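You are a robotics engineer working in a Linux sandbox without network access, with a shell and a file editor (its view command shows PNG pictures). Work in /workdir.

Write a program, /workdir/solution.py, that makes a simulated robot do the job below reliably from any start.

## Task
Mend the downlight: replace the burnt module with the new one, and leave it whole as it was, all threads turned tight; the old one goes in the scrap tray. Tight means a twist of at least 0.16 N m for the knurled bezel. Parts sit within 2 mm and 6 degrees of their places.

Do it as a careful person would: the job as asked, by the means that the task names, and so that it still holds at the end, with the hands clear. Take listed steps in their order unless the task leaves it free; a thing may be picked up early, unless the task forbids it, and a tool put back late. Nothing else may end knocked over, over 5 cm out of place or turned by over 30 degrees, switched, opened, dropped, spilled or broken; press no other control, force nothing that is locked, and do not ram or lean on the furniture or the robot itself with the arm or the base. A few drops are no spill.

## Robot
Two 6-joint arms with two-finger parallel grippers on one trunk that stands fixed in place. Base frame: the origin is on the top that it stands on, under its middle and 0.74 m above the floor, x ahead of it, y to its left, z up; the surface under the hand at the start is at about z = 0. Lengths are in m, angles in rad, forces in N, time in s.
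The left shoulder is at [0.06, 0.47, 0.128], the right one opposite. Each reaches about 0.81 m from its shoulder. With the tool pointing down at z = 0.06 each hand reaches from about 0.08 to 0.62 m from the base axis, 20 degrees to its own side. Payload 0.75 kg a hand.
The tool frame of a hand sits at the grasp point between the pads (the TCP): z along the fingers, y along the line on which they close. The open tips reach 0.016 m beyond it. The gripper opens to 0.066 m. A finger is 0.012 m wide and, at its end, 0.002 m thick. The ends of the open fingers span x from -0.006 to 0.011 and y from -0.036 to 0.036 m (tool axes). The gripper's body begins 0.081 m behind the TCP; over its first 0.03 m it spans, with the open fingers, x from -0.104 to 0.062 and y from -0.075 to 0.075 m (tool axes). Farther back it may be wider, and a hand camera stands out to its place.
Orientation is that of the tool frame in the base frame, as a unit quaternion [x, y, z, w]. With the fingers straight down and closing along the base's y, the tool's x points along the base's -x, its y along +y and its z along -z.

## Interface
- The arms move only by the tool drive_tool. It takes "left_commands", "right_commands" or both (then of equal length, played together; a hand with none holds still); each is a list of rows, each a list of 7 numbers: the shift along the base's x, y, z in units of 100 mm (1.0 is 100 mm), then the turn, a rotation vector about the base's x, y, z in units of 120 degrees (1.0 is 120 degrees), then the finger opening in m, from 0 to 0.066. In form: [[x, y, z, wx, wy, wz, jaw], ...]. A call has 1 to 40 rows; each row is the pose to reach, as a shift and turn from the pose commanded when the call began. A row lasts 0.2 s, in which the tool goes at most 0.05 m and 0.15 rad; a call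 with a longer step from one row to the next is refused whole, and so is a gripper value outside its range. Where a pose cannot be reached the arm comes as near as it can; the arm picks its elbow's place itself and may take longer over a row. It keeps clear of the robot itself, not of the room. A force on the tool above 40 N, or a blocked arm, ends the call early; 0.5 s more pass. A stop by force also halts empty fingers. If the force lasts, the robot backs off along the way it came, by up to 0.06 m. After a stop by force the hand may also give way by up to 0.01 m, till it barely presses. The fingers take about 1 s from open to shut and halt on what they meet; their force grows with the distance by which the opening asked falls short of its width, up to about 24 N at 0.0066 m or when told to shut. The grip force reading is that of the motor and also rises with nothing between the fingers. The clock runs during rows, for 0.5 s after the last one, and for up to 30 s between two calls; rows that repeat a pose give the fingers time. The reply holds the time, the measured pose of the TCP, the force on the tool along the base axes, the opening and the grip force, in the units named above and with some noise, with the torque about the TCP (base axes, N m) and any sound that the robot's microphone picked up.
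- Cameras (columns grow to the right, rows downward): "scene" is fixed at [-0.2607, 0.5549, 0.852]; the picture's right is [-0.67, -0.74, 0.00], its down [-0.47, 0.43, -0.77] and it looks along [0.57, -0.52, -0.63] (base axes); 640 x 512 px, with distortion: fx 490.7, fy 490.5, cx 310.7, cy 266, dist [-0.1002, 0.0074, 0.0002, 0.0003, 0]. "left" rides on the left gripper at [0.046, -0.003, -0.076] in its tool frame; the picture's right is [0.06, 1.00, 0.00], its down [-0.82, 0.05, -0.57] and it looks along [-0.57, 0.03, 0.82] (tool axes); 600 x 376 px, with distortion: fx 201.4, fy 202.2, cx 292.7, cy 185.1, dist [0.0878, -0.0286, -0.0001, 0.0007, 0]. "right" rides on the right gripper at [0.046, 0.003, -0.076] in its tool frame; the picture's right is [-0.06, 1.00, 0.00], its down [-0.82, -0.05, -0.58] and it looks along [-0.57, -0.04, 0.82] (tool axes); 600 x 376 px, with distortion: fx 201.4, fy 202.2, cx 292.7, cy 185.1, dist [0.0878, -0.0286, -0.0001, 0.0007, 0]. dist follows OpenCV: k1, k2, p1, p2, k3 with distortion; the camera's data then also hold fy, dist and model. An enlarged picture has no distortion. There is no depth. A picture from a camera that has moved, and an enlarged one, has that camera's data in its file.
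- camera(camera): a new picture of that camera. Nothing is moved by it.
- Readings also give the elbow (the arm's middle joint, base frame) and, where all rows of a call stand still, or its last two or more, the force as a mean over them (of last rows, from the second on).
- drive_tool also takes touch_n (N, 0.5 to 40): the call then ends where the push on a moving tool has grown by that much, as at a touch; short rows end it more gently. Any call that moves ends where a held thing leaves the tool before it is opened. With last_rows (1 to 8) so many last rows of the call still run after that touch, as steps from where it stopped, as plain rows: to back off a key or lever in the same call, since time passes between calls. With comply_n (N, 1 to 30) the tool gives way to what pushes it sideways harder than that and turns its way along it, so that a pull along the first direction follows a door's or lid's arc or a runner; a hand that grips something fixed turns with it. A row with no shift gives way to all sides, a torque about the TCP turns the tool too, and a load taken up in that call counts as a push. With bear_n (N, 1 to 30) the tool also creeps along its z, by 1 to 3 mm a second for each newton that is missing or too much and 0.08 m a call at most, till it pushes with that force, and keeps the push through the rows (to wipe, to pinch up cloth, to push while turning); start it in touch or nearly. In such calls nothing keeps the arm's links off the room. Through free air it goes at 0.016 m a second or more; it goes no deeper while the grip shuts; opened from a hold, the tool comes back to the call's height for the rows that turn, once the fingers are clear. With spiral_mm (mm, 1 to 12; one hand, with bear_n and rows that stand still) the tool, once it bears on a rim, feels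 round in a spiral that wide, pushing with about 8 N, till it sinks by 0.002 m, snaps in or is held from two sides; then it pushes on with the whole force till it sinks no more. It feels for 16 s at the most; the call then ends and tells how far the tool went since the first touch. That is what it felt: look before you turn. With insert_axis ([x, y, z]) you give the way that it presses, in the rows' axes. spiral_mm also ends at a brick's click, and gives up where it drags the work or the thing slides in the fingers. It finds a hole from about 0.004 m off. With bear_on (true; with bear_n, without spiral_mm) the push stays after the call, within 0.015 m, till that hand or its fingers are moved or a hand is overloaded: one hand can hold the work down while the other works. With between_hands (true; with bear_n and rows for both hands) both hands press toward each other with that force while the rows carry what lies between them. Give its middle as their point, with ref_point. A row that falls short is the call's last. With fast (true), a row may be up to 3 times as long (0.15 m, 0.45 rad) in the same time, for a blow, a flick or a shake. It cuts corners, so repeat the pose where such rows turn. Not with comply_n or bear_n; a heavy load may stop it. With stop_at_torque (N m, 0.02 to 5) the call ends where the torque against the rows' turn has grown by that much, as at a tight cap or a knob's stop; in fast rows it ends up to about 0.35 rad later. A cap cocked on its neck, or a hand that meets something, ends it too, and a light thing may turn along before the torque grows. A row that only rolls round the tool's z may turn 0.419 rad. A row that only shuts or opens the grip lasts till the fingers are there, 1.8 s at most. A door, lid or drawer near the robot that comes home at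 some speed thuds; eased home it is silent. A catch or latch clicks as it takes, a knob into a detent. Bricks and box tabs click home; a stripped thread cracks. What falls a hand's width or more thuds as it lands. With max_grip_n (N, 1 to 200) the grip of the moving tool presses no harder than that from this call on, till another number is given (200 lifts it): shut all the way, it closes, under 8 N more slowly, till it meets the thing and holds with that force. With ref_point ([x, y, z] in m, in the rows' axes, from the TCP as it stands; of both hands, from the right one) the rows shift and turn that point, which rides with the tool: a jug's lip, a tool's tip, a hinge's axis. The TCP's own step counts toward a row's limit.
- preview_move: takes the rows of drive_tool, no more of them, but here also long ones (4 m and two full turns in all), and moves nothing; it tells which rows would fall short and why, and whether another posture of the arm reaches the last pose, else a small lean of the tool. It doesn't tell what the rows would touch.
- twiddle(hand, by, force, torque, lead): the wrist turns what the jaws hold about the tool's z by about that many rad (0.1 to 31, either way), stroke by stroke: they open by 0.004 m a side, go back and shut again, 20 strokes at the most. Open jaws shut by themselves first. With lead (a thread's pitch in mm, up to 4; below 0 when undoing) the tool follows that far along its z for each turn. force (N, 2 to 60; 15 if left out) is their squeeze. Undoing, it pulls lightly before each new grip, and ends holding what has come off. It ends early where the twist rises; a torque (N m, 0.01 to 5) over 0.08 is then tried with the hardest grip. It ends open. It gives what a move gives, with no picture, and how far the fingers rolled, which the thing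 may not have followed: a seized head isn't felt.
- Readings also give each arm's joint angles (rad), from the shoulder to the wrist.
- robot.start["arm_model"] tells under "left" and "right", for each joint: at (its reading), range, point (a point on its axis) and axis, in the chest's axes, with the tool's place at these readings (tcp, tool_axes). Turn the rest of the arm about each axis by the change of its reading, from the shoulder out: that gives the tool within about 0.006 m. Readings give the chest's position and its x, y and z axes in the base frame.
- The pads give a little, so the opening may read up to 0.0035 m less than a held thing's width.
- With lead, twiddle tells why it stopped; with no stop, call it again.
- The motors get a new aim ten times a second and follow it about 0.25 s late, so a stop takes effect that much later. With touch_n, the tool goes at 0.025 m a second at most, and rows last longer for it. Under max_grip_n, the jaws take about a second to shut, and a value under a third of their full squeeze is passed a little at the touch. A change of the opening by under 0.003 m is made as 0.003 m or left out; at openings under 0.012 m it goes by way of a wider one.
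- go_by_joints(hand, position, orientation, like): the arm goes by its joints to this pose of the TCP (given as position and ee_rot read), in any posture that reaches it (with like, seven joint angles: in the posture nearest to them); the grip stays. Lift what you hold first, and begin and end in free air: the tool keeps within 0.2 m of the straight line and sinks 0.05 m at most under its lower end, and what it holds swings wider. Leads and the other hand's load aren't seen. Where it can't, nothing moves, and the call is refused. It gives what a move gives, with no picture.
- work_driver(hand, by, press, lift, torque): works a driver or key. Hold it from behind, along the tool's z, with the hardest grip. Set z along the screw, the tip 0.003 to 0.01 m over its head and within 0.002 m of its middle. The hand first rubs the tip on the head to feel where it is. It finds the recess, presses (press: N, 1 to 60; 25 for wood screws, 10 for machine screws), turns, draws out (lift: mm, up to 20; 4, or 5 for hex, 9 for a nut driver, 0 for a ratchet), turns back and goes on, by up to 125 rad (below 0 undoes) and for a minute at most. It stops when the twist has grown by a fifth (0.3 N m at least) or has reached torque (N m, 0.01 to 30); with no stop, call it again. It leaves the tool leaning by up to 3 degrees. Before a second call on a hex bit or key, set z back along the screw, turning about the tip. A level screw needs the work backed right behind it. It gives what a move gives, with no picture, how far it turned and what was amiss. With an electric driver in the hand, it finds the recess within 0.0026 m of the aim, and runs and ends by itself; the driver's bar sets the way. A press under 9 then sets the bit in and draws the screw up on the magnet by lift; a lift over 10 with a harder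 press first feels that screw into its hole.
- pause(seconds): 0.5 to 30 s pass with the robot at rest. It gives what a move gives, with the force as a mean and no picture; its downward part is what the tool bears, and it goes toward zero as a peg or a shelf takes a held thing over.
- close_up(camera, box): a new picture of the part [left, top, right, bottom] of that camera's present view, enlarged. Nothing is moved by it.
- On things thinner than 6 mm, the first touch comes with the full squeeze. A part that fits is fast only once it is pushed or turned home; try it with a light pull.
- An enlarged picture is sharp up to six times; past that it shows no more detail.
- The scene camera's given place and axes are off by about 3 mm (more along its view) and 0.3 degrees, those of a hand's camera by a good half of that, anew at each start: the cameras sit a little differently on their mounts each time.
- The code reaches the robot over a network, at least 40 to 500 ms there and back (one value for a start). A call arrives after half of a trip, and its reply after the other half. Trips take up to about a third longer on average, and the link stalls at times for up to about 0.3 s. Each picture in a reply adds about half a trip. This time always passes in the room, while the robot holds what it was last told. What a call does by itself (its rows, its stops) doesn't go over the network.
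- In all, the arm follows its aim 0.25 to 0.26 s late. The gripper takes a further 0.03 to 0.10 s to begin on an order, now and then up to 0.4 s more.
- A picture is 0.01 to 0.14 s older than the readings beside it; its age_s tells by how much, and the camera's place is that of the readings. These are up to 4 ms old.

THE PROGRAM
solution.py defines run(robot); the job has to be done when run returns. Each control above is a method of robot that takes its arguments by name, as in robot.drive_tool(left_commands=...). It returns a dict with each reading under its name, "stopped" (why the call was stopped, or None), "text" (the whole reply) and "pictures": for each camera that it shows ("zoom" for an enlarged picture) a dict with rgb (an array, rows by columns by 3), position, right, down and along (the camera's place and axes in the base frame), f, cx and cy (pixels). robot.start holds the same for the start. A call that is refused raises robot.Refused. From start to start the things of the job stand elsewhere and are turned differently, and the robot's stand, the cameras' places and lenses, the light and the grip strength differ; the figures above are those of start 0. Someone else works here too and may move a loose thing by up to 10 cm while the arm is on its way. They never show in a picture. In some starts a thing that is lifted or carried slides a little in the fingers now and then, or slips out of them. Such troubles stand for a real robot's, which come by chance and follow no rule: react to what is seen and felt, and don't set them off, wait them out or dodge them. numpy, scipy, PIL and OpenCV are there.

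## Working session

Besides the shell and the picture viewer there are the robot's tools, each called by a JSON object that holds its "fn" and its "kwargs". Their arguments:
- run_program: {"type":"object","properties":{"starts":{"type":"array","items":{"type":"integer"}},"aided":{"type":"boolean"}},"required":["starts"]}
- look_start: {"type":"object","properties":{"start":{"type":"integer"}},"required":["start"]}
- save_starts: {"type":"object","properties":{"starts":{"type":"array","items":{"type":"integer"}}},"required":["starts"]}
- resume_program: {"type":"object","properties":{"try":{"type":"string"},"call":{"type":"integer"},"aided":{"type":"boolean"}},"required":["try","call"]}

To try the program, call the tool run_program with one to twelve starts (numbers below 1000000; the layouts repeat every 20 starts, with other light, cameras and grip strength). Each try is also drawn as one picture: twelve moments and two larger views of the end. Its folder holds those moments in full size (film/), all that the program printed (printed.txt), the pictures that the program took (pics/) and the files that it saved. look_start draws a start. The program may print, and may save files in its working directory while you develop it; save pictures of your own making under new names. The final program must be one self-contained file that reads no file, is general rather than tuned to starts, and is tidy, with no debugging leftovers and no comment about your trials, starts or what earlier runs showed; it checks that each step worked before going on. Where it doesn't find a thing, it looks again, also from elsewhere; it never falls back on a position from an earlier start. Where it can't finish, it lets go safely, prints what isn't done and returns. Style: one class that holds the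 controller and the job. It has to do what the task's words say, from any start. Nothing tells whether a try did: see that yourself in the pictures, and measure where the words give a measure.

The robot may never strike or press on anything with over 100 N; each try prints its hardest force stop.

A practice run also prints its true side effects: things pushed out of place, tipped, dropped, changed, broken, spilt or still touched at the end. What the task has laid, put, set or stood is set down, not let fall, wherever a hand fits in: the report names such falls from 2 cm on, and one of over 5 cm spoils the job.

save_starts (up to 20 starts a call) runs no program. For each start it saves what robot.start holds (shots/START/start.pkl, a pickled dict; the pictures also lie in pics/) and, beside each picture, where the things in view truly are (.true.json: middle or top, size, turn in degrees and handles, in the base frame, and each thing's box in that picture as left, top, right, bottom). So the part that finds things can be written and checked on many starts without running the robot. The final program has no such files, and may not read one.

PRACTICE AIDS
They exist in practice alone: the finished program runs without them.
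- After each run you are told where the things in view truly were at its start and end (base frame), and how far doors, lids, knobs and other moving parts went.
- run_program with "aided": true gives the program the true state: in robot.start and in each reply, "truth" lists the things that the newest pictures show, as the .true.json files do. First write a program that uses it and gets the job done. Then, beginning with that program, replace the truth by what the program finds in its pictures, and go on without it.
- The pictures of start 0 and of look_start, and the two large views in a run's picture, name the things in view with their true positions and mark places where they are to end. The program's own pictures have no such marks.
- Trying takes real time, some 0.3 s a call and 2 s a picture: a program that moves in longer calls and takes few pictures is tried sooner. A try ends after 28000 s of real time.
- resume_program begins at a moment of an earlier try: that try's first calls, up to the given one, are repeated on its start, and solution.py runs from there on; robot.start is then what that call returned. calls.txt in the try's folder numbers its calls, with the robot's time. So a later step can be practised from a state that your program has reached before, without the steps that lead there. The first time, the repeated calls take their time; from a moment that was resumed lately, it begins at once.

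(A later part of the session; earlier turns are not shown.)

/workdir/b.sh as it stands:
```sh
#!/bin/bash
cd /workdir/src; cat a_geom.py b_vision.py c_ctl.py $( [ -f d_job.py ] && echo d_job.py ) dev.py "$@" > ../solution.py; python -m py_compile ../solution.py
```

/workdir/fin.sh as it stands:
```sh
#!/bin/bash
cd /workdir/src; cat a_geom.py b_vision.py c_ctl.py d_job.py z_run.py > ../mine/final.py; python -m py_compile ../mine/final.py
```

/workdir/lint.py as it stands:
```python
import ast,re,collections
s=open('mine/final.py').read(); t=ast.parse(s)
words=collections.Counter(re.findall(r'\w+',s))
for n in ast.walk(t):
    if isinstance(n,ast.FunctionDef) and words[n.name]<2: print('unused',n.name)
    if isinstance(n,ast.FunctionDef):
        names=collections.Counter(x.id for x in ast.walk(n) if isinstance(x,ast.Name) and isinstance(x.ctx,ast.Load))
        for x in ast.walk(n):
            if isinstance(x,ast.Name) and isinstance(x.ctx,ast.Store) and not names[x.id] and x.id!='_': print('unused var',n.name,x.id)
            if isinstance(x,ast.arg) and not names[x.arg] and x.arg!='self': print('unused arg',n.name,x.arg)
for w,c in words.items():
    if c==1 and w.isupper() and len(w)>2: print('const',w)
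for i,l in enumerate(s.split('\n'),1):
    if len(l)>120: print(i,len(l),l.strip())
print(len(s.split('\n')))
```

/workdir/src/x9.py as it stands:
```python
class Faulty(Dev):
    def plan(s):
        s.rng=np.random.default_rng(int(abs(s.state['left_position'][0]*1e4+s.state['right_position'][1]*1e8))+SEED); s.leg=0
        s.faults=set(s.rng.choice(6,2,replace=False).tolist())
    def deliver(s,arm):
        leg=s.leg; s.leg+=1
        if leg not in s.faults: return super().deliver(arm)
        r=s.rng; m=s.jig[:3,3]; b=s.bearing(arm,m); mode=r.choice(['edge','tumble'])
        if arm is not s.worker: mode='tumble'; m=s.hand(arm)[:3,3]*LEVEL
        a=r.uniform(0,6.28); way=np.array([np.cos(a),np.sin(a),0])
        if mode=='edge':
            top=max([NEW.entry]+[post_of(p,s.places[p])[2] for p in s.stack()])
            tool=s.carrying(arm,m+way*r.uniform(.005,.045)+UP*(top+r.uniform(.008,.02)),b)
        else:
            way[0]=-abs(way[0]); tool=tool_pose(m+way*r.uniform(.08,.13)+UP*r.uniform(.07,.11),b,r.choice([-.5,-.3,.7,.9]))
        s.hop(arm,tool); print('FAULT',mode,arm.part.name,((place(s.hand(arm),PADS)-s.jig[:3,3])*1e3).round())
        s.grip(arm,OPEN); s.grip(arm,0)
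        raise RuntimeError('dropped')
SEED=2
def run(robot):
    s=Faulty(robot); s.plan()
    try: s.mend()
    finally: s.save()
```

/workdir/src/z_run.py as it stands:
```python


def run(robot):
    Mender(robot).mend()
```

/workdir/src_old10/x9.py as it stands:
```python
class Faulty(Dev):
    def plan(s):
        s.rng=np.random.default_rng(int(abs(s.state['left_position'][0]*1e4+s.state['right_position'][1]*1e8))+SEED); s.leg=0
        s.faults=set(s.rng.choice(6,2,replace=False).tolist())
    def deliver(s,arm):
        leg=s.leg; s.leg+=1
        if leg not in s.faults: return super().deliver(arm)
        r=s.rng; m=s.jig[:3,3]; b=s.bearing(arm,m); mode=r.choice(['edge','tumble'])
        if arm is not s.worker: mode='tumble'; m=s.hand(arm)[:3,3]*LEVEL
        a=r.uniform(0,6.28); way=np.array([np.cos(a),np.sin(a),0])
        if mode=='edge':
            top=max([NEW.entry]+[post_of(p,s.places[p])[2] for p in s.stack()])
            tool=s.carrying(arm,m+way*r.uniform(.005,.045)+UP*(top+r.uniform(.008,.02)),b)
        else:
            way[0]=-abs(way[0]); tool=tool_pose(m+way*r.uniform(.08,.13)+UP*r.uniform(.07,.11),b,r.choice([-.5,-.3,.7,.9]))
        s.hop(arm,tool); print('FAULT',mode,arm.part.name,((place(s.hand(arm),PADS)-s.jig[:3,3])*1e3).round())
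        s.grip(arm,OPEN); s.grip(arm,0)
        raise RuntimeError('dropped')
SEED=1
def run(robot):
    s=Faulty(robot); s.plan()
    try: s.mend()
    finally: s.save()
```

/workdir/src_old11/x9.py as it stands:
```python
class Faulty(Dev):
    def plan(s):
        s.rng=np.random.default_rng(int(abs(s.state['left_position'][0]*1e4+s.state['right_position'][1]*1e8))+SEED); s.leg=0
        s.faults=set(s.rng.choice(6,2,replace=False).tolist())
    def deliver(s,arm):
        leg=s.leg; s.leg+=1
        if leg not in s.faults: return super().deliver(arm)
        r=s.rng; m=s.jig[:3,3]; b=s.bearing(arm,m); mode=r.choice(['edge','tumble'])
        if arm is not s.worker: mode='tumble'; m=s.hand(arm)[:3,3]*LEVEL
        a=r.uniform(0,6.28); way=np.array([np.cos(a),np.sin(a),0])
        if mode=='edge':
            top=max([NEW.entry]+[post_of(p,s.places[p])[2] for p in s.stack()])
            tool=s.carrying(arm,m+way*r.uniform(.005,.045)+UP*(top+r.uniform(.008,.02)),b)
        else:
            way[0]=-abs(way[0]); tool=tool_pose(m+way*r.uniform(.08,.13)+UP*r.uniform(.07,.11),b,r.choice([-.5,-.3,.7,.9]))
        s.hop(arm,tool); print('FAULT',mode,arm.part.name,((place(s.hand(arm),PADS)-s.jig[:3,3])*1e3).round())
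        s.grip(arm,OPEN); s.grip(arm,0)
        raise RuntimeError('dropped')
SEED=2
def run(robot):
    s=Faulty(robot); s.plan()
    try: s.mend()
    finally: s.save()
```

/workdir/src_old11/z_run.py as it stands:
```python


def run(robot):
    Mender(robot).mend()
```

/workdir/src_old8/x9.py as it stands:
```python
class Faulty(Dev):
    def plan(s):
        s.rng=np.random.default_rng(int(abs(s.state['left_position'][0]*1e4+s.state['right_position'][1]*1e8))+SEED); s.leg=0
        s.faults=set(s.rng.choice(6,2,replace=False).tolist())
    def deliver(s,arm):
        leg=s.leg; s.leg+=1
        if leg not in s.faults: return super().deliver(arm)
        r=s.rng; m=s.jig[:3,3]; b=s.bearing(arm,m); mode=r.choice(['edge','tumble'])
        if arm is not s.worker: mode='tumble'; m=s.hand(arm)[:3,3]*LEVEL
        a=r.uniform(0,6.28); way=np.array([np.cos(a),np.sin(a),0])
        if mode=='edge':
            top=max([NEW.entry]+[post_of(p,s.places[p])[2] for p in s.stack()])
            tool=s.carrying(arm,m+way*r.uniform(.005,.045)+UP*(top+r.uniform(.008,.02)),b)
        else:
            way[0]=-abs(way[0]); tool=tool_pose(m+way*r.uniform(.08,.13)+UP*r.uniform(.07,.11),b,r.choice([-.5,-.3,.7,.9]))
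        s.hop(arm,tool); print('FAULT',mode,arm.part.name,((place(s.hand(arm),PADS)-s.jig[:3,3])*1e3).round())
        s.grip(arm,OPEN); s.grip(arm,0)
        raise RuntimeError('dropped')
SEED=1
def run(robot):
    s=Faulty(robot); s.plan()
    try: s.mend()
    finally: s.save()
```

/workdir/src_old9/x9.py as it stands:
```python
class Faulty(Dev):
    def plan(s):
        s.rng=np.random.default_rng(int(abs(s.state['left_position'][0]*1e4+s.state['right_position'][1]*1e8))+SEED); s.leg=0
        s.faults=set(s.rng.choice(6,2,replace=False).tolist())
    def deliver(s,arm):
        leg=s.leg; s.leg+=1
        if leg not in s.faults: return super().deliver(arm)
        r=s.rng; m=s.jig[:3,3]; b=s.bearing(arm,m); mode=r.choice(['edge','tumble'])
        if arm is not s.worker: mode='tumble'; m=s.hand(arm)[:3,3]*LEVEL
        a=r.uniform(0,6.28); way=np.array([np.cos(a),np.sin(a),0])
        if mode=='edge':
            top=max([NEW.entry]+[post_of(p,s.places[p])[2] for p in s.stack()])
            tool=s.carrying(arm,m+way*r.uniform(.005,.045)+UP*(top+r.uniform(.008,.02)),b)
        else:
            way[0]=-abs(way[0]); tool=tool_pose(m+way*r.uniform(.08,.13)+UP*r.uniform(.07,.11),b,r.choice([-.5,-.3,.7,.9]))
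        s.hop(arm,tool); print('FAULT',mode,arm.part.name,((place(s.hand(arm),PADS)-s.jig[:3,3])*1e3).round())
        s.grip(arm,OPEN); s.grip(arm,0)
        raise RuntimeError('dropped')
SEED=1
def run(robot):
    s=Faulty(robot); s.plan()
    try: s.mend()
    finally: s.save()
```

```bash
cd /workdir; sed -i 's/^SEED=2/SEED=3/' src/x9.py; ./b.sh x9.py
```

```text
(no output)
```

{"fn": "run_program", "kwargs": {"starts": [284,285,286,287,288,289,290,291,292,293]}}

```text
start 284: the program ran to its end; ended at 580 s after 396 calls; force stops 0; side effects: none; picture: runs/059_start284/film.png
truly, at the start (base frame, m): new module middle [0.181, -0.297, 0.008], turned -129.0 degrees; frosted lens middle [0.317, -0.05, 0.091], turned -90.0 degrees; knurled bezel middle [0.317, -0.05, 0.074], turned -90.0 degrees; scrap tray top [0.307, 0.235, 0.004], turned -87.0 degrees; leaflet middle [0.499, -0.163, 0.133], turned -81.0 degrees; scrap tray middle [0.307, 0.235, 0.018], turned -87.0 degrees
truly, at the end (base frame, m): frosted lens middle [0.317, -0.05, 0.091], turned -107.0 degrees; knurled bezel middle [0.317, -0.05, 0.075], turned 108.0 degrees; burnt module middle [0.305, 0.233, 0.012], turned -55.0 degrees; scrap tray top [0.307, 0.235, 0.004], turned -87.0 degrees; scrap tray middle [0.307, 0.235, 0.018], turned -87.0 degrees; leaflet middle [0.499, -0.163, 0.133], turned -81.0 degrees
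FAULT tumble reflector with its lens [  -2. -106.   81.]
Trouble: dropped.
FAULT tumble burnt module [-76. -21.  97.]
Trouble: dropped.
The bezel is down and holds a twist of over 0.26 N m.
The downlight is mended.

start 285: the program ran to its end; ended at 993 s after 627 calls; force stops 0; side effects: none; picture: runs/059_start285/film.png
truly, at the start (base frame, m): new module middle [0.289, -0.261, 0.008], turned -173.0 degrees; frosted lens middle [0.317, -0.1, 0.091], turned -90.0 degrees; knurled bezel middle [0.317, -0.1, 0.074], turned -90.0 degrees; scrap tray top [0.307, 0.185, 0.004], turned -87.0 degrees; scrap tray middle [0.307, 0.185, 0.018], turned -87.0 degrees; leaflet middle [0.565, -0.047, 0.133], turned -89.0 degrees
truly, at the end (base frame, m): frosted lens middle [0.316, -0.1, 0.091], turned -91.0 degrees; knurled bezel middle [0.317, -0.1, 0.075], turned 117.0 degrees; burnt module middle [0.308, 0.183, 0.012], turned -53.0 degrees; scrap tray top [0.307, 0.185, 0.004], turned -87.0 degrees; screw holder middle [0.217, 0.76, 0.008], turned -90.0 degrees; scrap tray middle [0.307, 0.185, 0.018], turned -87.0 degrees
FAULT edge new module [-11.  25.  90.]
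Trouble: dropped.
FAULT edge new module [16.  3. 93.]
Trouble: dropped.
Trouble: the new module is not in the hand as it should be.
Trouble: the fingers meet something on their way to the new module.
Trouble: the new module is not in the hand as it should be.
The bezel is down and holds a twist of over 0.24 N m.
The downlight is mended.

start 286: the program ran to its end; ended at 592 s after 460 calls; force stops 0; side effects: none; picture: runs/059_start286/film.png
truly, at the start (base frame, m): new module middle [0.221, -0.226, 0.008], turned -113.0 degrees; frosted lens middle [0.267, -0.05, 0.091], turned -90.0 degrees; knurled bezel middle [0.267, -0.05, 0.074], turned -90.0 degrees; scrap tray top [0.257, 0.235, 0.004], turned -87.0 degrees; leaflet middle [0.472, -0.168, 0.133], turned -86.0 degrees; scrap tray middle [0.257, 0.235, 0.018], turned -87.0 degrees
truly, at the end (base frame, m): round reflector middle [0.267, -0.049, 0.08], turned -100.0 degrees; frosted lens middle [0.267, -0.05, 0.091], turned -95.0 degrees; knurled bezel middle [0.267, -0.05, 0.075], turned 117.0 degrees; burnt module middle [0.256, 0.229, 0.012], turned -153.0 degrees; scrap tray top [0.257, 0.235, 0.004], turned -87.0 degrees; scrap tray middle [0.257, 0.235, 0.018], turned -87.0 degrees; leaflet middle [0.472, -0.168, 0.133], turned -86.0 degrees
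FAULT tumble burnt module [ -46. -109.   90.]
Trouble: dropped.
FAULT tumble burnt module [-36. 415.  73.]
Trouble: dropped.
The bezel is down and holds a twist of over 0.26 N m.
The downlight is mended.

start 287: the program ran to its end; ended at 704 s after 553 calls; force stops 0; side effects: none; picture: runs/059_start287/film.png
truly, at the start (base frame, m): new module middle [0.389, -0.279, 0.008], turned -111.0 degrees; frosted lens middle [0.367, -0.15, 0.091], turned -90.0 degrees; knurled bezel middle [0.367, -0.15, 0.074], turned -90.0 degrees; scrap tray top [0.357, 0.135, 0.004], turned -87.0 degrees; scrap tray middle [0.357, 0.135, 0.018], turned -87.0 degrees; leaflet middle [0.575, -0.173, 0.133], turned -85.0 degrees
truly, at the end (base frame, m): frosted lens middle [0.367, -0.151, 0.091], turned -91.0 degrees; knurled bezel middle [0.367, -0.15, 0.075], turned 107.0 degrees; burnt module middle [0.359, 0.134, 0.012], turned -30.0 degrees; scrap tray top [0.357, 0.135, 0.004], turned -87.0 degrees; screw holder middle [0.267, 0.71, 0.008], turned -90.0 degrees; scrap tray middle [0.357, 0.135, 0.018], turned -87.0 degrees
FAULT tumble burnt module [-101.   41.  104.]
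Trouble: dropped.
Trouble: the fingers missed the burnt module.
FAULT tumble burnt module [-75.  62. 105.]
Trouble: dropped.
The bezel is down and holds a twist of over 0.25 N m.
The downlight is mended.

start 288: the program ran to its end; ended at 895 s after 624 calls; force stops 0; side effects: none; picture: runs/059_start288/film.png
truly, at the start (base frame, m): new module middle [0.429, -0.338, 0.008], turned 5.0 degrees; frosted lens middle [0.367, -0.1, 0.091], turned -90.0 degrees; knurled bezel middle [0.367, -0.1, 0.074], turned -90.0 degrees; scrap tray top [0.357, 0.185, 0.004], turned -87.0 degrees; scrap tray middle [0.357, 0.185, 0.018], turned -87.0 degrees; leaflet middle [0.576, -0.007, 0.133], turned -81.0 degrees
truly, at the end (base frame, m): frosted lens middle [0.367, -0.101, 0.09], turned -86.0 degrees; knurled bezel middle [0.367, -0.1, 0.075], turned 115.0 degrees; burnt module middle [0.357, 0.183, 0.012], turned -122.0 degrees; scrap tray top [0.357, 0.185, 0.004], turned -87.0 degrees; screw holder middle [0.267, 0.76, 0.008], turned -90.0 degrees; scrap tray middle [0.357, 0.185, 0.018], turned -87.0 degrees
FAULT tumble burnt module [-250.   40.   38.]
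Trouble: dropped.
FAULT tumble burnt module [-77. 603. 104.]
Trouble: dropped.
Trouble: stopped in row 8 (left hand): the held thing left the tool; the commanded pose is now the measured one.
Trouble: the fingers meet something on their way to the reflector.
The bezel is down and holds a twist of over 0.27 N m.
The downlight is mended.

start 289: the program ran to its end; ended at 596 s after 469 calls; force stops 0; side effects: none; picture: runs/059_start289/film.png
truly, at the start (base frame, m): new module middle [0.338, -0.245, 0.008], turned -26.0 degrees; frosted lens middle [0.367, -0.05, 0.091], turned -90.0 degrees; knurled bezel middle [0.367, -0.05, 0.074], turned -90.0 degrees; scrap tray top [0.357, 0.235, 0.004], turned -87.0 degrees; scrap tray middle [0.357, 0.235, 0.018], turned -87.0 degrees; leaflet middle [0.582, -0.035, 0.133], turned -80.0 degrees
truly, at the end (base frame, m): round reflector middle [0.367, -0.05, 0.08], turned -91.0 degrees; frosted lens middle [0.366, -0.05, 0.091], turned -92.0 degrees; knurled bezel middle [0.367, -0.05, 0.075], turned 120.0 degrees; burnt module middle [0.358, 0.233, 0.012], turned -30.0 degrees; scrap tray top [0.357, 0.235, 0.004], turned -87.0 degrees; scrap tray middle [0.357, 0.235, 0.018], turned -87.0 degrees
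FAULT tumble reflector with its lens [-88.  88. 110.]
Trouble: dropped.
Trouble: the right arm does not get where it is sent.
The bezel is down and holds a twist of over 0.24 N m.
The downlight is mended.

start 290: the program ran to its end; ended at 583 s after 434 calls; force stops 0; side effects: none; picture: runs/059_start290/film.png
truly, at the start (base frame, m): new module middle [0.252, -0.057, 0.008], turned 109.0 degrees; frosted lens middle [0.317, 0.05, 0.091], turned -90.0 degrees; knurled bezel middle [0.317, 0.05, 0.074], turned -90.0 degrees; scrap tray top [0.307, 0.335, 0.004], turned -87.0 degrees; leaflet middle [0.491, -0.053, 0.133], turned -92.0 degrees; scrap tray middle [0.307, 0.335, 0.018], turned -87.0 degrees
truly, at the end (base frame, m): frosted lens middle [0.318, 0.05, 0.091], turned -92.0 degrees; knurled bezel middle [0.317, 0.05, 0.075], turned 117.0 degrees; burnt module middle [0.308, 0.336, 0.012], turned -89.0 degrees; scrap tray top [0.307, 0.335, 0.004], turned -87.0 degrees; scrap tray middle [0.307, 0.335, 0.018], turned -87.0 degrees
FAULT edge burnt module [19. -7. 91.]
Trouble: dropped.
FAULT tumble new module [-74. -60.  55.]
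Trouble: dropped.
The bezel is down and holds a twist of over 0.25 N m.
The downlight is mended.

start 291: the program ran to its end; ended at 1151 s after 832 calls; force stops 0; side effects: none; picture: runs/059_start291/film.png
truly, at the start (base frame, m): new module middle [0.138, -0.063, 0.008], turned 101.0 degrees; frosted lens middle [0.317, 0.0, 0.091], turned -90.0 degrees; knurled bezel middle [0.317, 0.0, 0.074], turned -90.0 degrees; scrap tray top [0.307, 0.285, 0.004], turned -87.0 degrees; leaflet middle [0.517, -0.141, 0.133], turned -84.0 degrees; scrap tray middle [0.307, 0.285, 0.018], turned -87.0 degrees
truly, at the end (base frame, m): frosted lens middle [0.318, 0.0, 0.091], turned 99.0 degrees; knurled bezel middle [0.317, 0.0, 0.074], turned 106.0 degrees; burnt module middle [0.307, 0.286, 0.012], turned -71.0 degrees; scrap tray top [0.307, 0.285, 0.004], turned -87.0 degrees; scrap tray middle [0.307, 0.285, 0.018], turned -87.0 degrees
FAULT tumble bezel [ -54. -113.  112.]
Trouble: dropped.
FAULT edge reflector with its lens [ 21. -15.  95.]
Trouble: dropped.
Trouble: the reflector is nowhere to be seen.
Trouble: the fingers meet something on their way to the reflector.
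Trouble: the fingers meet something on their way to the reflector.
Trouble: the reflector is not in the hand as it should be.
Trouble: the fingers meet something on their way to the lens.
Trouble: the lens is not in the hand as it should be.
The bezel is down and holds a twist of over 0.27 N m.
The downlight is mended.

start 292: the program ran to its end; ended at 1012 s after 634 calls; force stops 0; side effects: none; picture: runs/059_start292/film.png
truly, at the start (base frame, m): new module middle [0.142, -0.062, 0.008], turned -130.0 degrees; frosted lens middle [0.367, 0.0, 0.091], turned -90.0 degrees; knurled bezel middle [0.367, 0.0, 0.074], turned -90.0 degrees; scrap tray top [0.357, 0.285, 0.004], turned -87.0 degrees; scrap tray middle [0.357, 0.285, 0.018], turned -87.0 degrees; leaflet middle [0.618, 0.061, 0.133], turned -93.0 degrees
truly, at the end (base frame, m): frosted lens middle [0.368, 0.0, 0.091], turned -159.0 degrees; knurled bezel middle [0.367, 0.0, 0.075], turned 78.0 degrees; burnt module middle [0.357, 0.286, 0.012], turned -65.0 degrees; scrap tray top [0.357, 0.285, 0.004], turned -87.0 degrees; scrap tray middle [0.357, 0.285, 0.018], turned -87.0 degrees
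FAULT edge reflector with its lens [ 35.  14. 104.]
Trouble: dropped.
FAULT tumble reflector [  5. -73.  72.]
Trouble: dropped.
Trouble: the reflector is not in the hand as it should be.
The bezel is down and holds a twist of over 0.26 N m.
The downlight is mended.

start 293: the program ran to its end; ended at 715 s after 533 calls; force stops 0; side effects: none; picture: runs/059_start293/film.png
truly, at the start (base frame, m): new module middle [0.404, -0.097, 0.008], turned -46.0 degrees; frosted lens middle [0.367, 0.0, 0.091], turned -90.0 degrees; knurled bezel middle [0.367, 0.0, 0.074], turned -90.0 degrees; scrap tray top [0.357, 0.285, 0.004], turned -87.0 degrees; scrap tray middle [0.357, 0.285, 0.018], turned -87.0 degrees; leaflet middle [0.594, 0.043, 0.133], turned -99.0 degrees
truly, at the end (base frame, m): frosted lens middle [0.367, -0.001, 0.091], turned -91.0 degrees; knurled bezel middle [0.367, 0.0, 0.075], turned -124.0 degrees; burnt module middle [0.357, 0.285, 0.012], turned -65.0 degrees; scrap tray top [0.357, 0.285, 0.004], turned -87.0 degrees; scrap tray middle [0.357, 0.285, 0.018], turned -87.0 degrees
FAULT edge bezel [-30. -14. 142.]
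Trouble: dropped.
FAULT tumble new module [ -27. -197.   84.]
Trouble: dropped.
Trouble: the bezel is not in the hand as it should be.
The bezel is down and holds a twist of over 0.25 N m.
The downlight is mended.
```

```bash
cd /workdir; ./fin.sh; python lint.py; cp mine/final.py solution.py; wc -l solution.py; head -60 solution.py
```

```text
unused run
unused __init__
const INTER_AREA
const INTER_LINEAR
const BORDER_CONSTANT
const BORDER_REPLICATE
1655
1654 solution.py
"""Mend a downlight: swap its burnt module for the new one and screw it together again."""
from collections import namedtuple
from contextlib import suppress
from functools import partial
from itertools import islice
from operator import itemgetter
from types import SimpleNamespace

import cv2
import numpy as np
from numpy.linalg import inv, norm
from scipy.spatial.transform import Rotation

UP = np.array([0.0, 0.0, 1.0])
LEVEL = np.array([1.0, 1.0, 0.0])
DOWN = np.diag([-1.0, 1.0, -1.0, 1.0])
OPEN = 0.066
PADS = np.array([0.0, 0.0, 0.012])  # the place in the tool's frame where parts are held
HOVER = 0.06  # how far a hand stands back from a part to look at it
LEAN = 0.25  # of the fingers, as a rule
LEANS = -0.72, 0.98  # beyond these the gripper's body meets the bench
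REACH = 0.575  # level, from the shoulder
JOINTS = [0, 1, 3, 4, 5, 6]
MIRROR = np.array([-1.0, 1, 1, -1, 1, -1])  # makes the left joints count like the right ones
PLAY = np.array([5.5, 10.0, 8.5, 2.0, 2.5, 7.0]) / 1e3  # how far each joint trails its aim
SAG = np.array([0, 0.012, 0.014, 0, 0, 0])  # how far each joint hangs below its aim
DRIFT = 0.0004  # how far a hand gives outward as it goes down
LOWEST, HIGHEST = np.array([(-3, 3), (-1.78, 1.2), (0.35, 3.08), (-3, 3), (-1.8, 2.18), (-np.inf, np.inf)]).T
ROLL_LIMIT = 2.8
TIGHT_HEIGHT = 0.0485  # of the bezel's foot
TIGHT_TWIST = 0.16
TRAY_FLOOR = 0.004
BLOCK_HEIGHT = 0.031
MOST_STEPS, MOST_TROUBLES = 100, 14
FAINT, CLEAR = 35, 60  # scores of a fit that may be a part, and of one that surely is

# Spread of the arm's errors: joint offsets, give under gravity, camera mount, foot of the arm.
ARM_ERRORS = np.r_[[0.035] * 6, 0, 0.02, 0.01, 0, 0.01, 0, [0.002] * 3, [0.004] * 3, 0.008, 0.008, 0.004]


# ---------------------------------------------------------------- geometry

def frame(shift=(0, 0, 0), turn=(0, 0, 0)):
    pose = np.eye(4)
    pose[:3, :3] = cv2.Rodrigues(np.array(turn, float))[0]
    pose[:3, 3] = shift
    return pose


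def pose_of(position, axes):
    return frame(position, Rotation.from_matrix(np.array(axes, float).T).as_rotvec())


def turn_of(pose):
    return Rotation.from_matrix(pose[:3, :3]).as_rotvec()


def twist_of(pose):
    return np.r_[pose[:3, 3], turn_of(pose)]
```

{"fn": "run_program", "kwargs": {"starts": [300,301,302,303,304,305,306,307,308,309,310,311]}}

```text
start 300: the program ran to its end; ended at 652 s after 517 calls; force stops 0; side effects: none; picture: runs/060_start300/film.png
truly, at the start (base frame, m): new module middle [0.236, -0.304, 0.008], turned 68.0 degrees; frosted lens middle [0.367, -0.15, 0.091], turned -90.0 degrees; knurled bezel middle [0.367, -0.15, 0.074], turned -90.0 degrees; scrap tray top [0.357, 0.135, 0.004], turned -87.0 degrees; scrap tray middle [0.357, 0.135, 0.018], turned -87.0 degrees; leaflet middle [0.551, -0.249, 0.133], turned -87.0 degrees
truly, at the end (base frame, m): frosted lens middle [0.368, -0.15, 0.091], turned -88.0 degrees; knurled bezel middle [0.367, -0.15, 0.075], turned 118.0 degrees; burnt module middle [0.357, 0.138, 0.012], turned -43.0 degrees; scrap tray top [0.357, 0.135, 0.004], turned -87.0 degrees; screw holder middle [0.267, 0.71, 0.008], turned -90.0 degrees; leaflet middle [0.551, -0.249, 0.133], turned -87.0 degrees; scrap tray middle [0.357, 0.135, 0.018], turned -87.0 degrees
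Trouble: the reflector with its lens does not go home.
The bezel is down and holds a twist of over 0.26 N m.
The downlight is mended.

start 301: the program ran to its end; ended at 462 s after 375 calls; force stops 0; side effects: none; picture: runs/060_start301/film.png
truly, at the start (base frame, m): new module middle [0.266, -0.196, 0.008], turned -11.0 degrees; frosted lens middle [0.367, -0.15, 0.091], turned -90.0 degrees; knurled bezel middle [0.367, -0.15, 0.074], turned -90.0 degrees; scrap tray top [0.357, 0.135, 0.004], turned -87.0 degrees; scrap tray middle [0.357, 0.135, 0.018], turned -87.0 degrees; leaflet middle [0.559, -0.037, 0.133], turned -87.0 degrees
truly, at the end (base frame, m): round reflector middle [0.366, -0.15, 0.08], turned -90.0 degrees; frosted lens middle [0.366, -0.15, 0.09], turned -90.0 degrees; knurled bezel middle [0.367, -0.15, 0.075], turned 116.0 degrees; burnt module middle [0.358, 0.137, 0.012], turned -34.0 degrees; scrap tray top [0.357, 0.135, 0.004], turned -87.0 degrees; screw holder middle [0.267, 0.71, 0.008], turned -90.0 degrees; scrap tray middle [0.357, 0.135, 0.018], turned -87.0 degrees
The bezel is down and holds a twist of over 0.24 N m.
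Not done: the bezel is not fitted.

start 302: the program ran to its end; ended at 499 s after 375 calls; force stops 0; side effects: none; picture: runs/060_start302/film.png
truly, at the start (base frame, m): new module middle [0.09, -0.259, 0.008], turned 104.0 degrees; frosted lens middle [0.267, -0.1, 0.091], turned -90.0 degrees; knurled bezel middle [0.267, -0.1, 0.074], turned -90.0 degrees; scrap tray top [0.257, 0.185, 0.004], turned -87.0 degrees; leaflet middle [0.481, -0.191, 0.133], turned -99.0 degrees; scrap tray middle [0.257, 0.185, 0.018], turned -87.0 degrees; screw holder middle [0.167, 0.76, 0.008], turned -90.0 degrees
truly, at the end (base frame, m): frosted lens middle [0.268, -0.1, 0.09], turned -87.0 degrees; knurled bezel middle [0.267, -0.1, 0.075], turned 110.0 degrees; burnt module middle [0.255, 0.188, 0.012], turned -51.0 degrees; scrap tray top [0.257, 0.185, 0.004], turned -87.0 degrees; scrap tray middle [0.257, 0.185, 0.018], turned -87.0 degrees; leaflet middle [0.481, -0.191, 0.133], turned -99.0 degrees
The bezel is down and holds a twist of over 0.24 N m.
The downlight is mended.

start 303: the program ran to its end; ended at 514 s after 413 calls; force stops 0; side effects: none; picture: runs/060_start303/film.png
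truly, at the start (base frame, m): new module middle [0.25, -0.169, 0.008], turned 38.0 degrees; frosted lens middle [0.317, -0.05, 0.091], turned -90.0 degrees; knurled bezel middle [0.317, -0.05, 0.074], turned -90.0 degrees; scrap tray top [0.307, 0.235, 0.004], turned -87.0 degrees; leaflet middle [0.507, -0.187, 0.133], turned -92.0 degrees; scrap tray middle [0.307, 0.235, 0.018], turned -87.0 degrees
truly, at the end (base frame, m): round reflector middle [0.317, -0.049, 0.08], turned -89.0 degrees; frosted lens middle [0.317, -0.049, 0.09], turned -89.0 degrees; knurled bezel middle [0.317, -0.05, 0.075], turned 118.0 degrees; burnt module middle [0.306, 0.232, 0.012], turned -37.0 degrees; scrap tray top [0.306, 0.233, 0.004], turned -87.0 degrees; scrap tray middle [0.306, 0.233, 0.018], turned -87.0 degrees; leaflet middle [0.507, -0.187, 0.133], turned -92.0 degrees
The bezel is down and holds a twist of over 0.26 N m.
The downlight is mended.

start 304: the program ran to its end; ended at 602 s after 404 calls; force stops 0; side effects: none; picture: runs/060_start304/film.png
truly, at the start (base frame, m): new module middle [0.181, -0.297, 0.008], turned -129.0 degrees; frosted lens middle [0.317, -0.05, 0.091], turned -90.0 degrees; knurled bezel middle [0.317, -0.05, 0.074], turned -90.0 degrees; scrap tray top [0.307, 0.235, 0.004], turned -87.0 degrees; leaflet middle [0.499, -0.163, 0.133], turned -81.0 degrees; scrap tray middle [0.307, 0.235, 0.018], turned -87.0 degrees
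truly, at the end (base frame, m): frosted lens middle [0.317, -0.049, 0.091], turned -89.0 degrees; knurled bezel middle [0.317, -0.05, 0.075], turned -166.0 degrees; burnt module middle [0.306, 0.236, 0.012], turned -44.0 degrees; scrap tray top [0.307, 0.235, 0.004], turned -87.0 degrees; scrap tray middle [0.307, 0.235, 0.018], turned -87.0 degrees; leaflet middle [0.499, -0.163, 0.133], turned -81.0 degrees
Trouble: stopped in row 1 (right hand): the held thing left the tool; the commanded pose is now the measured one.
The bezel is down and holds a twist of over 0.27 N m.
The downlight is mended.

start 305: the program ran to its end; ended at 501 s after 361 calls; force stops 0; side effects: none; picture: runs/060_start305/film.png
truly, at the start (base frame, m): new module middle [0.289, -0.261, 0.008], turned -173.0 degrees; frosted lens middle [0.317, -0.1, 0.091], turned -90.0 degrees; knurled bezel middle [0.317, -0.1, 0.074], turned -90.0 degrees; scrap tray top [0.307, 0.185, 0.004], turned -87.0 degrees; scrap tray middle [0.307, 0.185, 0.018], turned -87.0 degrees; leaflet middle [0.565, -0.047, 0.133], turned -89.0 degrees
truly, at the end (base frame, m): frosted lens middle [0.317, -0.099, 0.09], turned -82.0 degrees; knurled bezel middle [0.317, -0.1, 0.075], turned 74.0 degrees; burnt module middle [0.306, 0.184, 0.012], turned -52.0 degrees; scrap tray top [0.307, 0.185, 0.004], turned -87.0 degrees; scrap tray middle [0.307, 0.185, 0.018], turned -87.0 degrees
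The bezel is down and holds a twist of over 0.29 N m.
The downlight is mended.

start 306: the program ran to its end; ended at 724 s after 442 calls; force stops 0; side effects: none; picture: runs/060_start306/film.png
truly, at the start (base frame, m): new module middle [0.221, -0.226, 0.008], turned -113.0 degrees; frosted lens middle [0.267, -0.05, 0.091], turned -90.0 degrees; knurled bezel middle [0.267, -0.05, 0.074], turned -90.0 degrees; scrap tray top [0.257, 0.235, 0.004], turned -87.0 degrees; leaflet middle [0.472, -0.168, 0.133], turned -86.0 degrees; scrap tray middle [0.257, 0.235, 0.018], turned -87.0 degrees
truly, at the end (base frame, m): round reflector middle [0.268, -0.051, 0.08], turned -98.0 degrees; frosted lens middle [0.268, -0.051, 0.091], turned -97.0 degrees; knurled bezel middle [0.267, -0.05, 0.075], turned 81.0 degrees; burnt module middle [0.255, 0.233, 0.012], turned -49.0 degrees; scrap tray top [0.257, 0.235, 0.004], turned -87.0 degrees; scrap tray middle [0.257, 0.235, 0.018], turned -87.0 degrees; leaflet middle [0.472, -0.168, 0.133], turned -86.0 degrees; screw holder middle [0.167, 0.81, 0.008], turned -90.0 degrees
Trouble: stopped in row 2 (right hand): the held thing left the tool; the commanded pose is now the measured one.
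The bezel is down and holds a twist of over 0.26 N m.
The downlight is mended.

start 307: the program ran to its end; ended at 521 s after 379 calls; force stops 0; side effects: none; picture: runs/060_start307/film.png
truly, at the start (base frame, m): new module middle [0.389, -0.279, 0.008], turned -111.0 degrees; frosted lens middle [0.367, -0.15, 0.091], turned -90.0 degrees; knurled bezel middle [0.367, -0.15, 0.074], turned -90.0 degrees; scrap tray top [0.357, 0.135, 0.004], turned -87.0 degrees; leaflet middle [0.575, -0.173, 0.133], turned -85.0 degrees; screw holder middle [0.267, 0.71, 0.008], turned -90.0 degrees; scrap tray middle [0.357, 0.135, 0.018], turned -87.0 degrees
truly, at the end (base frame, m): round reflector middle [0.367, -0.149, 0.08], turned -91.0 degrees; frosted lens middle [0.366, -0.15, 0.091], turned -90.0 degrees; knurled bezel middle [0.367, -0.15, 0.075], turned 110.0 degrees; burnt module middle [0.354, 0.133, 0.012], turned -66.0 degrees; scrap tray top [0.357, 0.135, 0.004], turned -87.0 degrees; scrap tray middle [0.357, 0.135, 0.018], turned -87.0 degrees
The bezel is down and holds a twist of over 0.26 N m.
The downlight is mended.

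start 308: the program ran to its end; ended at 3718 s after 1175 calls; force stops 0; side effects: none; picture: runs/060_start308/film.png
truly, at the start (base frame, m): new module middle [0.429, -0.338, 0.008], turned 5.0 degrees; frosted lens middle [0.367, -0.1, 0.091], turned -90.0 degrees; knurled bezel middle [0.367, -0.1, 0.074], turned -90.0 degrees; scrap tray top [0.357, 0.185, 0.004], turned -87.0 degrees; scrap tray middle [0.357, 0.185, 0.018], turned -87.0 degrees; leaflet middle [0.576, -0.007, 0.133], turned -81.0 degrees
truly, at the end (base frame, m): new module middle [0.367, -0.1, 0.068], turned 90.0 degrees; round reflector middle [0.29, -0.276, 0.025], turned -108.0 degrees; frosted lens middle [0.284, -0.271, 0.032], turned -109.0 degrees; knurled bezel middle [0.258, -0.264, 0.028], turned 71.0 degrees; burnt module middle [0.357, 0.184, 0.012], turned -44.0 degrees; scrap tray top [0.357, 0.185, 0.004], turned -87.0 degrees; scrap tray middle [0.357, 0.185, 0.018], turned -87.0 degrees
Trouble: stopped in row 4 (right hand): the held thing left the tool; the commanded pose is now the measured one.
Trouble: the reflector is nowhere to be seen.
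Trouble: the reflector is nowhere to be seen.
Trouble: the lens is nowhere to be seen.
Trouble: the lens is nowhere to be seen.
Trouble: the lens is nowhere to be seen.
Trouble: the lens is nowhere to be seen.
Trouble: the lens is nowhere to be seen.
Trouble: the lens is nowhere to be seen.
Trouble: the lens is nowhere to be seen.
Trouble: the lens is nowhere to be seen.
Trouble: the lens is nowhere to be seen.
Trouble: the lens is nowhere to be seen.
Trouble: the lens is nowhere to be seen.
Trouble: the lens is nowhere to be seen.
Not done: the reflector is not fitted; the lens is not fitted; the bezel is not fitted; the bezel is not tightened on the mended lamp.

start 309: the program ran to its end; ended at 516 s after 400 calls; force stops 0; side effects: none; picture: runs/060_start309/film.png
truly, at the start (base frame, m): new module middle [0.338, -0.245, 0.008], turned -26.0 degrees; frosted lens middle [0.367, -0.05, 0.091], turned -90.0 degrees; knurled bezel middle [0.367, -0.05, 0.074], turned -90.0 degrees; scrap tray top [0.357, 0.235, 0.004], turned -87.0 degrees; scrap tray middle [0.357, 0.235, 0.018], turned -87.0 degrees; leaflet middle [0.582, -0.035, 0.133], turned -80.0 degrees
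truly, at the end (base frame, m): frosted lens middle [0.367, -0.05, 0.091], turned -89.0 degrees; knurled bezel middle [0.367, -0.05, 0.075], turned 63.0 degrees; burnt module middle [0.359, 0.233, 0.012], turned -50.0 degrees; scrap tray top [0.357, 0.235, 0.004], turned -87.0 degrees; scrap tray middle [0.357, 0.235, 0.018], turned -87.0 degrees
The bezel is down and holds a twist of over 0.27 N m.
The downlight is mended.

start 310: the program ran to its end; ended at 487 s after 343 calls; force stops 0; side effects: none; picture: runs/060_start310/film.png
truly, at the start (base frame, m): new module middle [0.252, -0.057, 0.008], turned 109.0 degrees; frosted lens middle [0.317, 0.05, 0.091], turned -90.0 degrees; knurled bezel middle [0.317, 0.05, 0.074], turned -90.0 degrees; scrap tray top [0.307, 0.335, 0.004], turned -87.0 degrees; scrap tray middle [0.307, 0.335, 0.018], turned -87.0 degrees; leaflet middle [0.491, -0.053, 0.133], turned -92.0 degrees
truly, at the end (base frame, m): frosted lens middle [0.317, 0.05, 0.091], turned -90.0 degrees; knurled bezel middle [0.317, 0.05, 0.075], turned 114.0 degrees; burnt module middle [0.306, 0.337, 0.012], turned -60.0 degrees; scrap tray top [0.307, 0.335, 0.004], turned -87.0 degrees; scrap tray middle [0.307, 0.335, 0.018], turned -87.0 degrees
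The bezel is down and holds a twist of over 0.25 N m.
The downlight is mended.

start 311: the program ran to its end; ended at 479 s after 332 calls; force stops 0; side effects: none; picture: runs/060_start311/film.png
truly, at the start (base frame, m): new module middle [0.138, -0.063, 0.008], turned 101.0 degrees; frosted lens middle [0.317, 0.0, 0.091], turned -90.0 degrees; knurled bezel middle [0.317, 0.0, 0.074], turned -90.0 degrees; scrap tray top [0.307, 0.285, 0.004], turned -87.0 degrees; leaflet middle [0.517, -0.141, 0.133], turned -84.0 degrees; scrap tray middle [0.307, 0.285, 0.018], turned -87.0 degrees
truly, at the end (base frame, m): frosted lens middle [0.316, 0.001, 0.09], turned -87.0 degrees; knurled bezel middle [0.317, 0.0, 0.075], turned 115.0 degrees; burnt module middle [0.307, 0.287, 0.012], turned -64.0 degrees; scrap tray top [0.307, 0.285, 0.004], turned -87.0 degrees; scrap tray middle [0.307, 0.285, 0.018], turned -87.0 degrees
The bezel is down and holds a twist of over 0.26 N m.
The downlight is mended.
```

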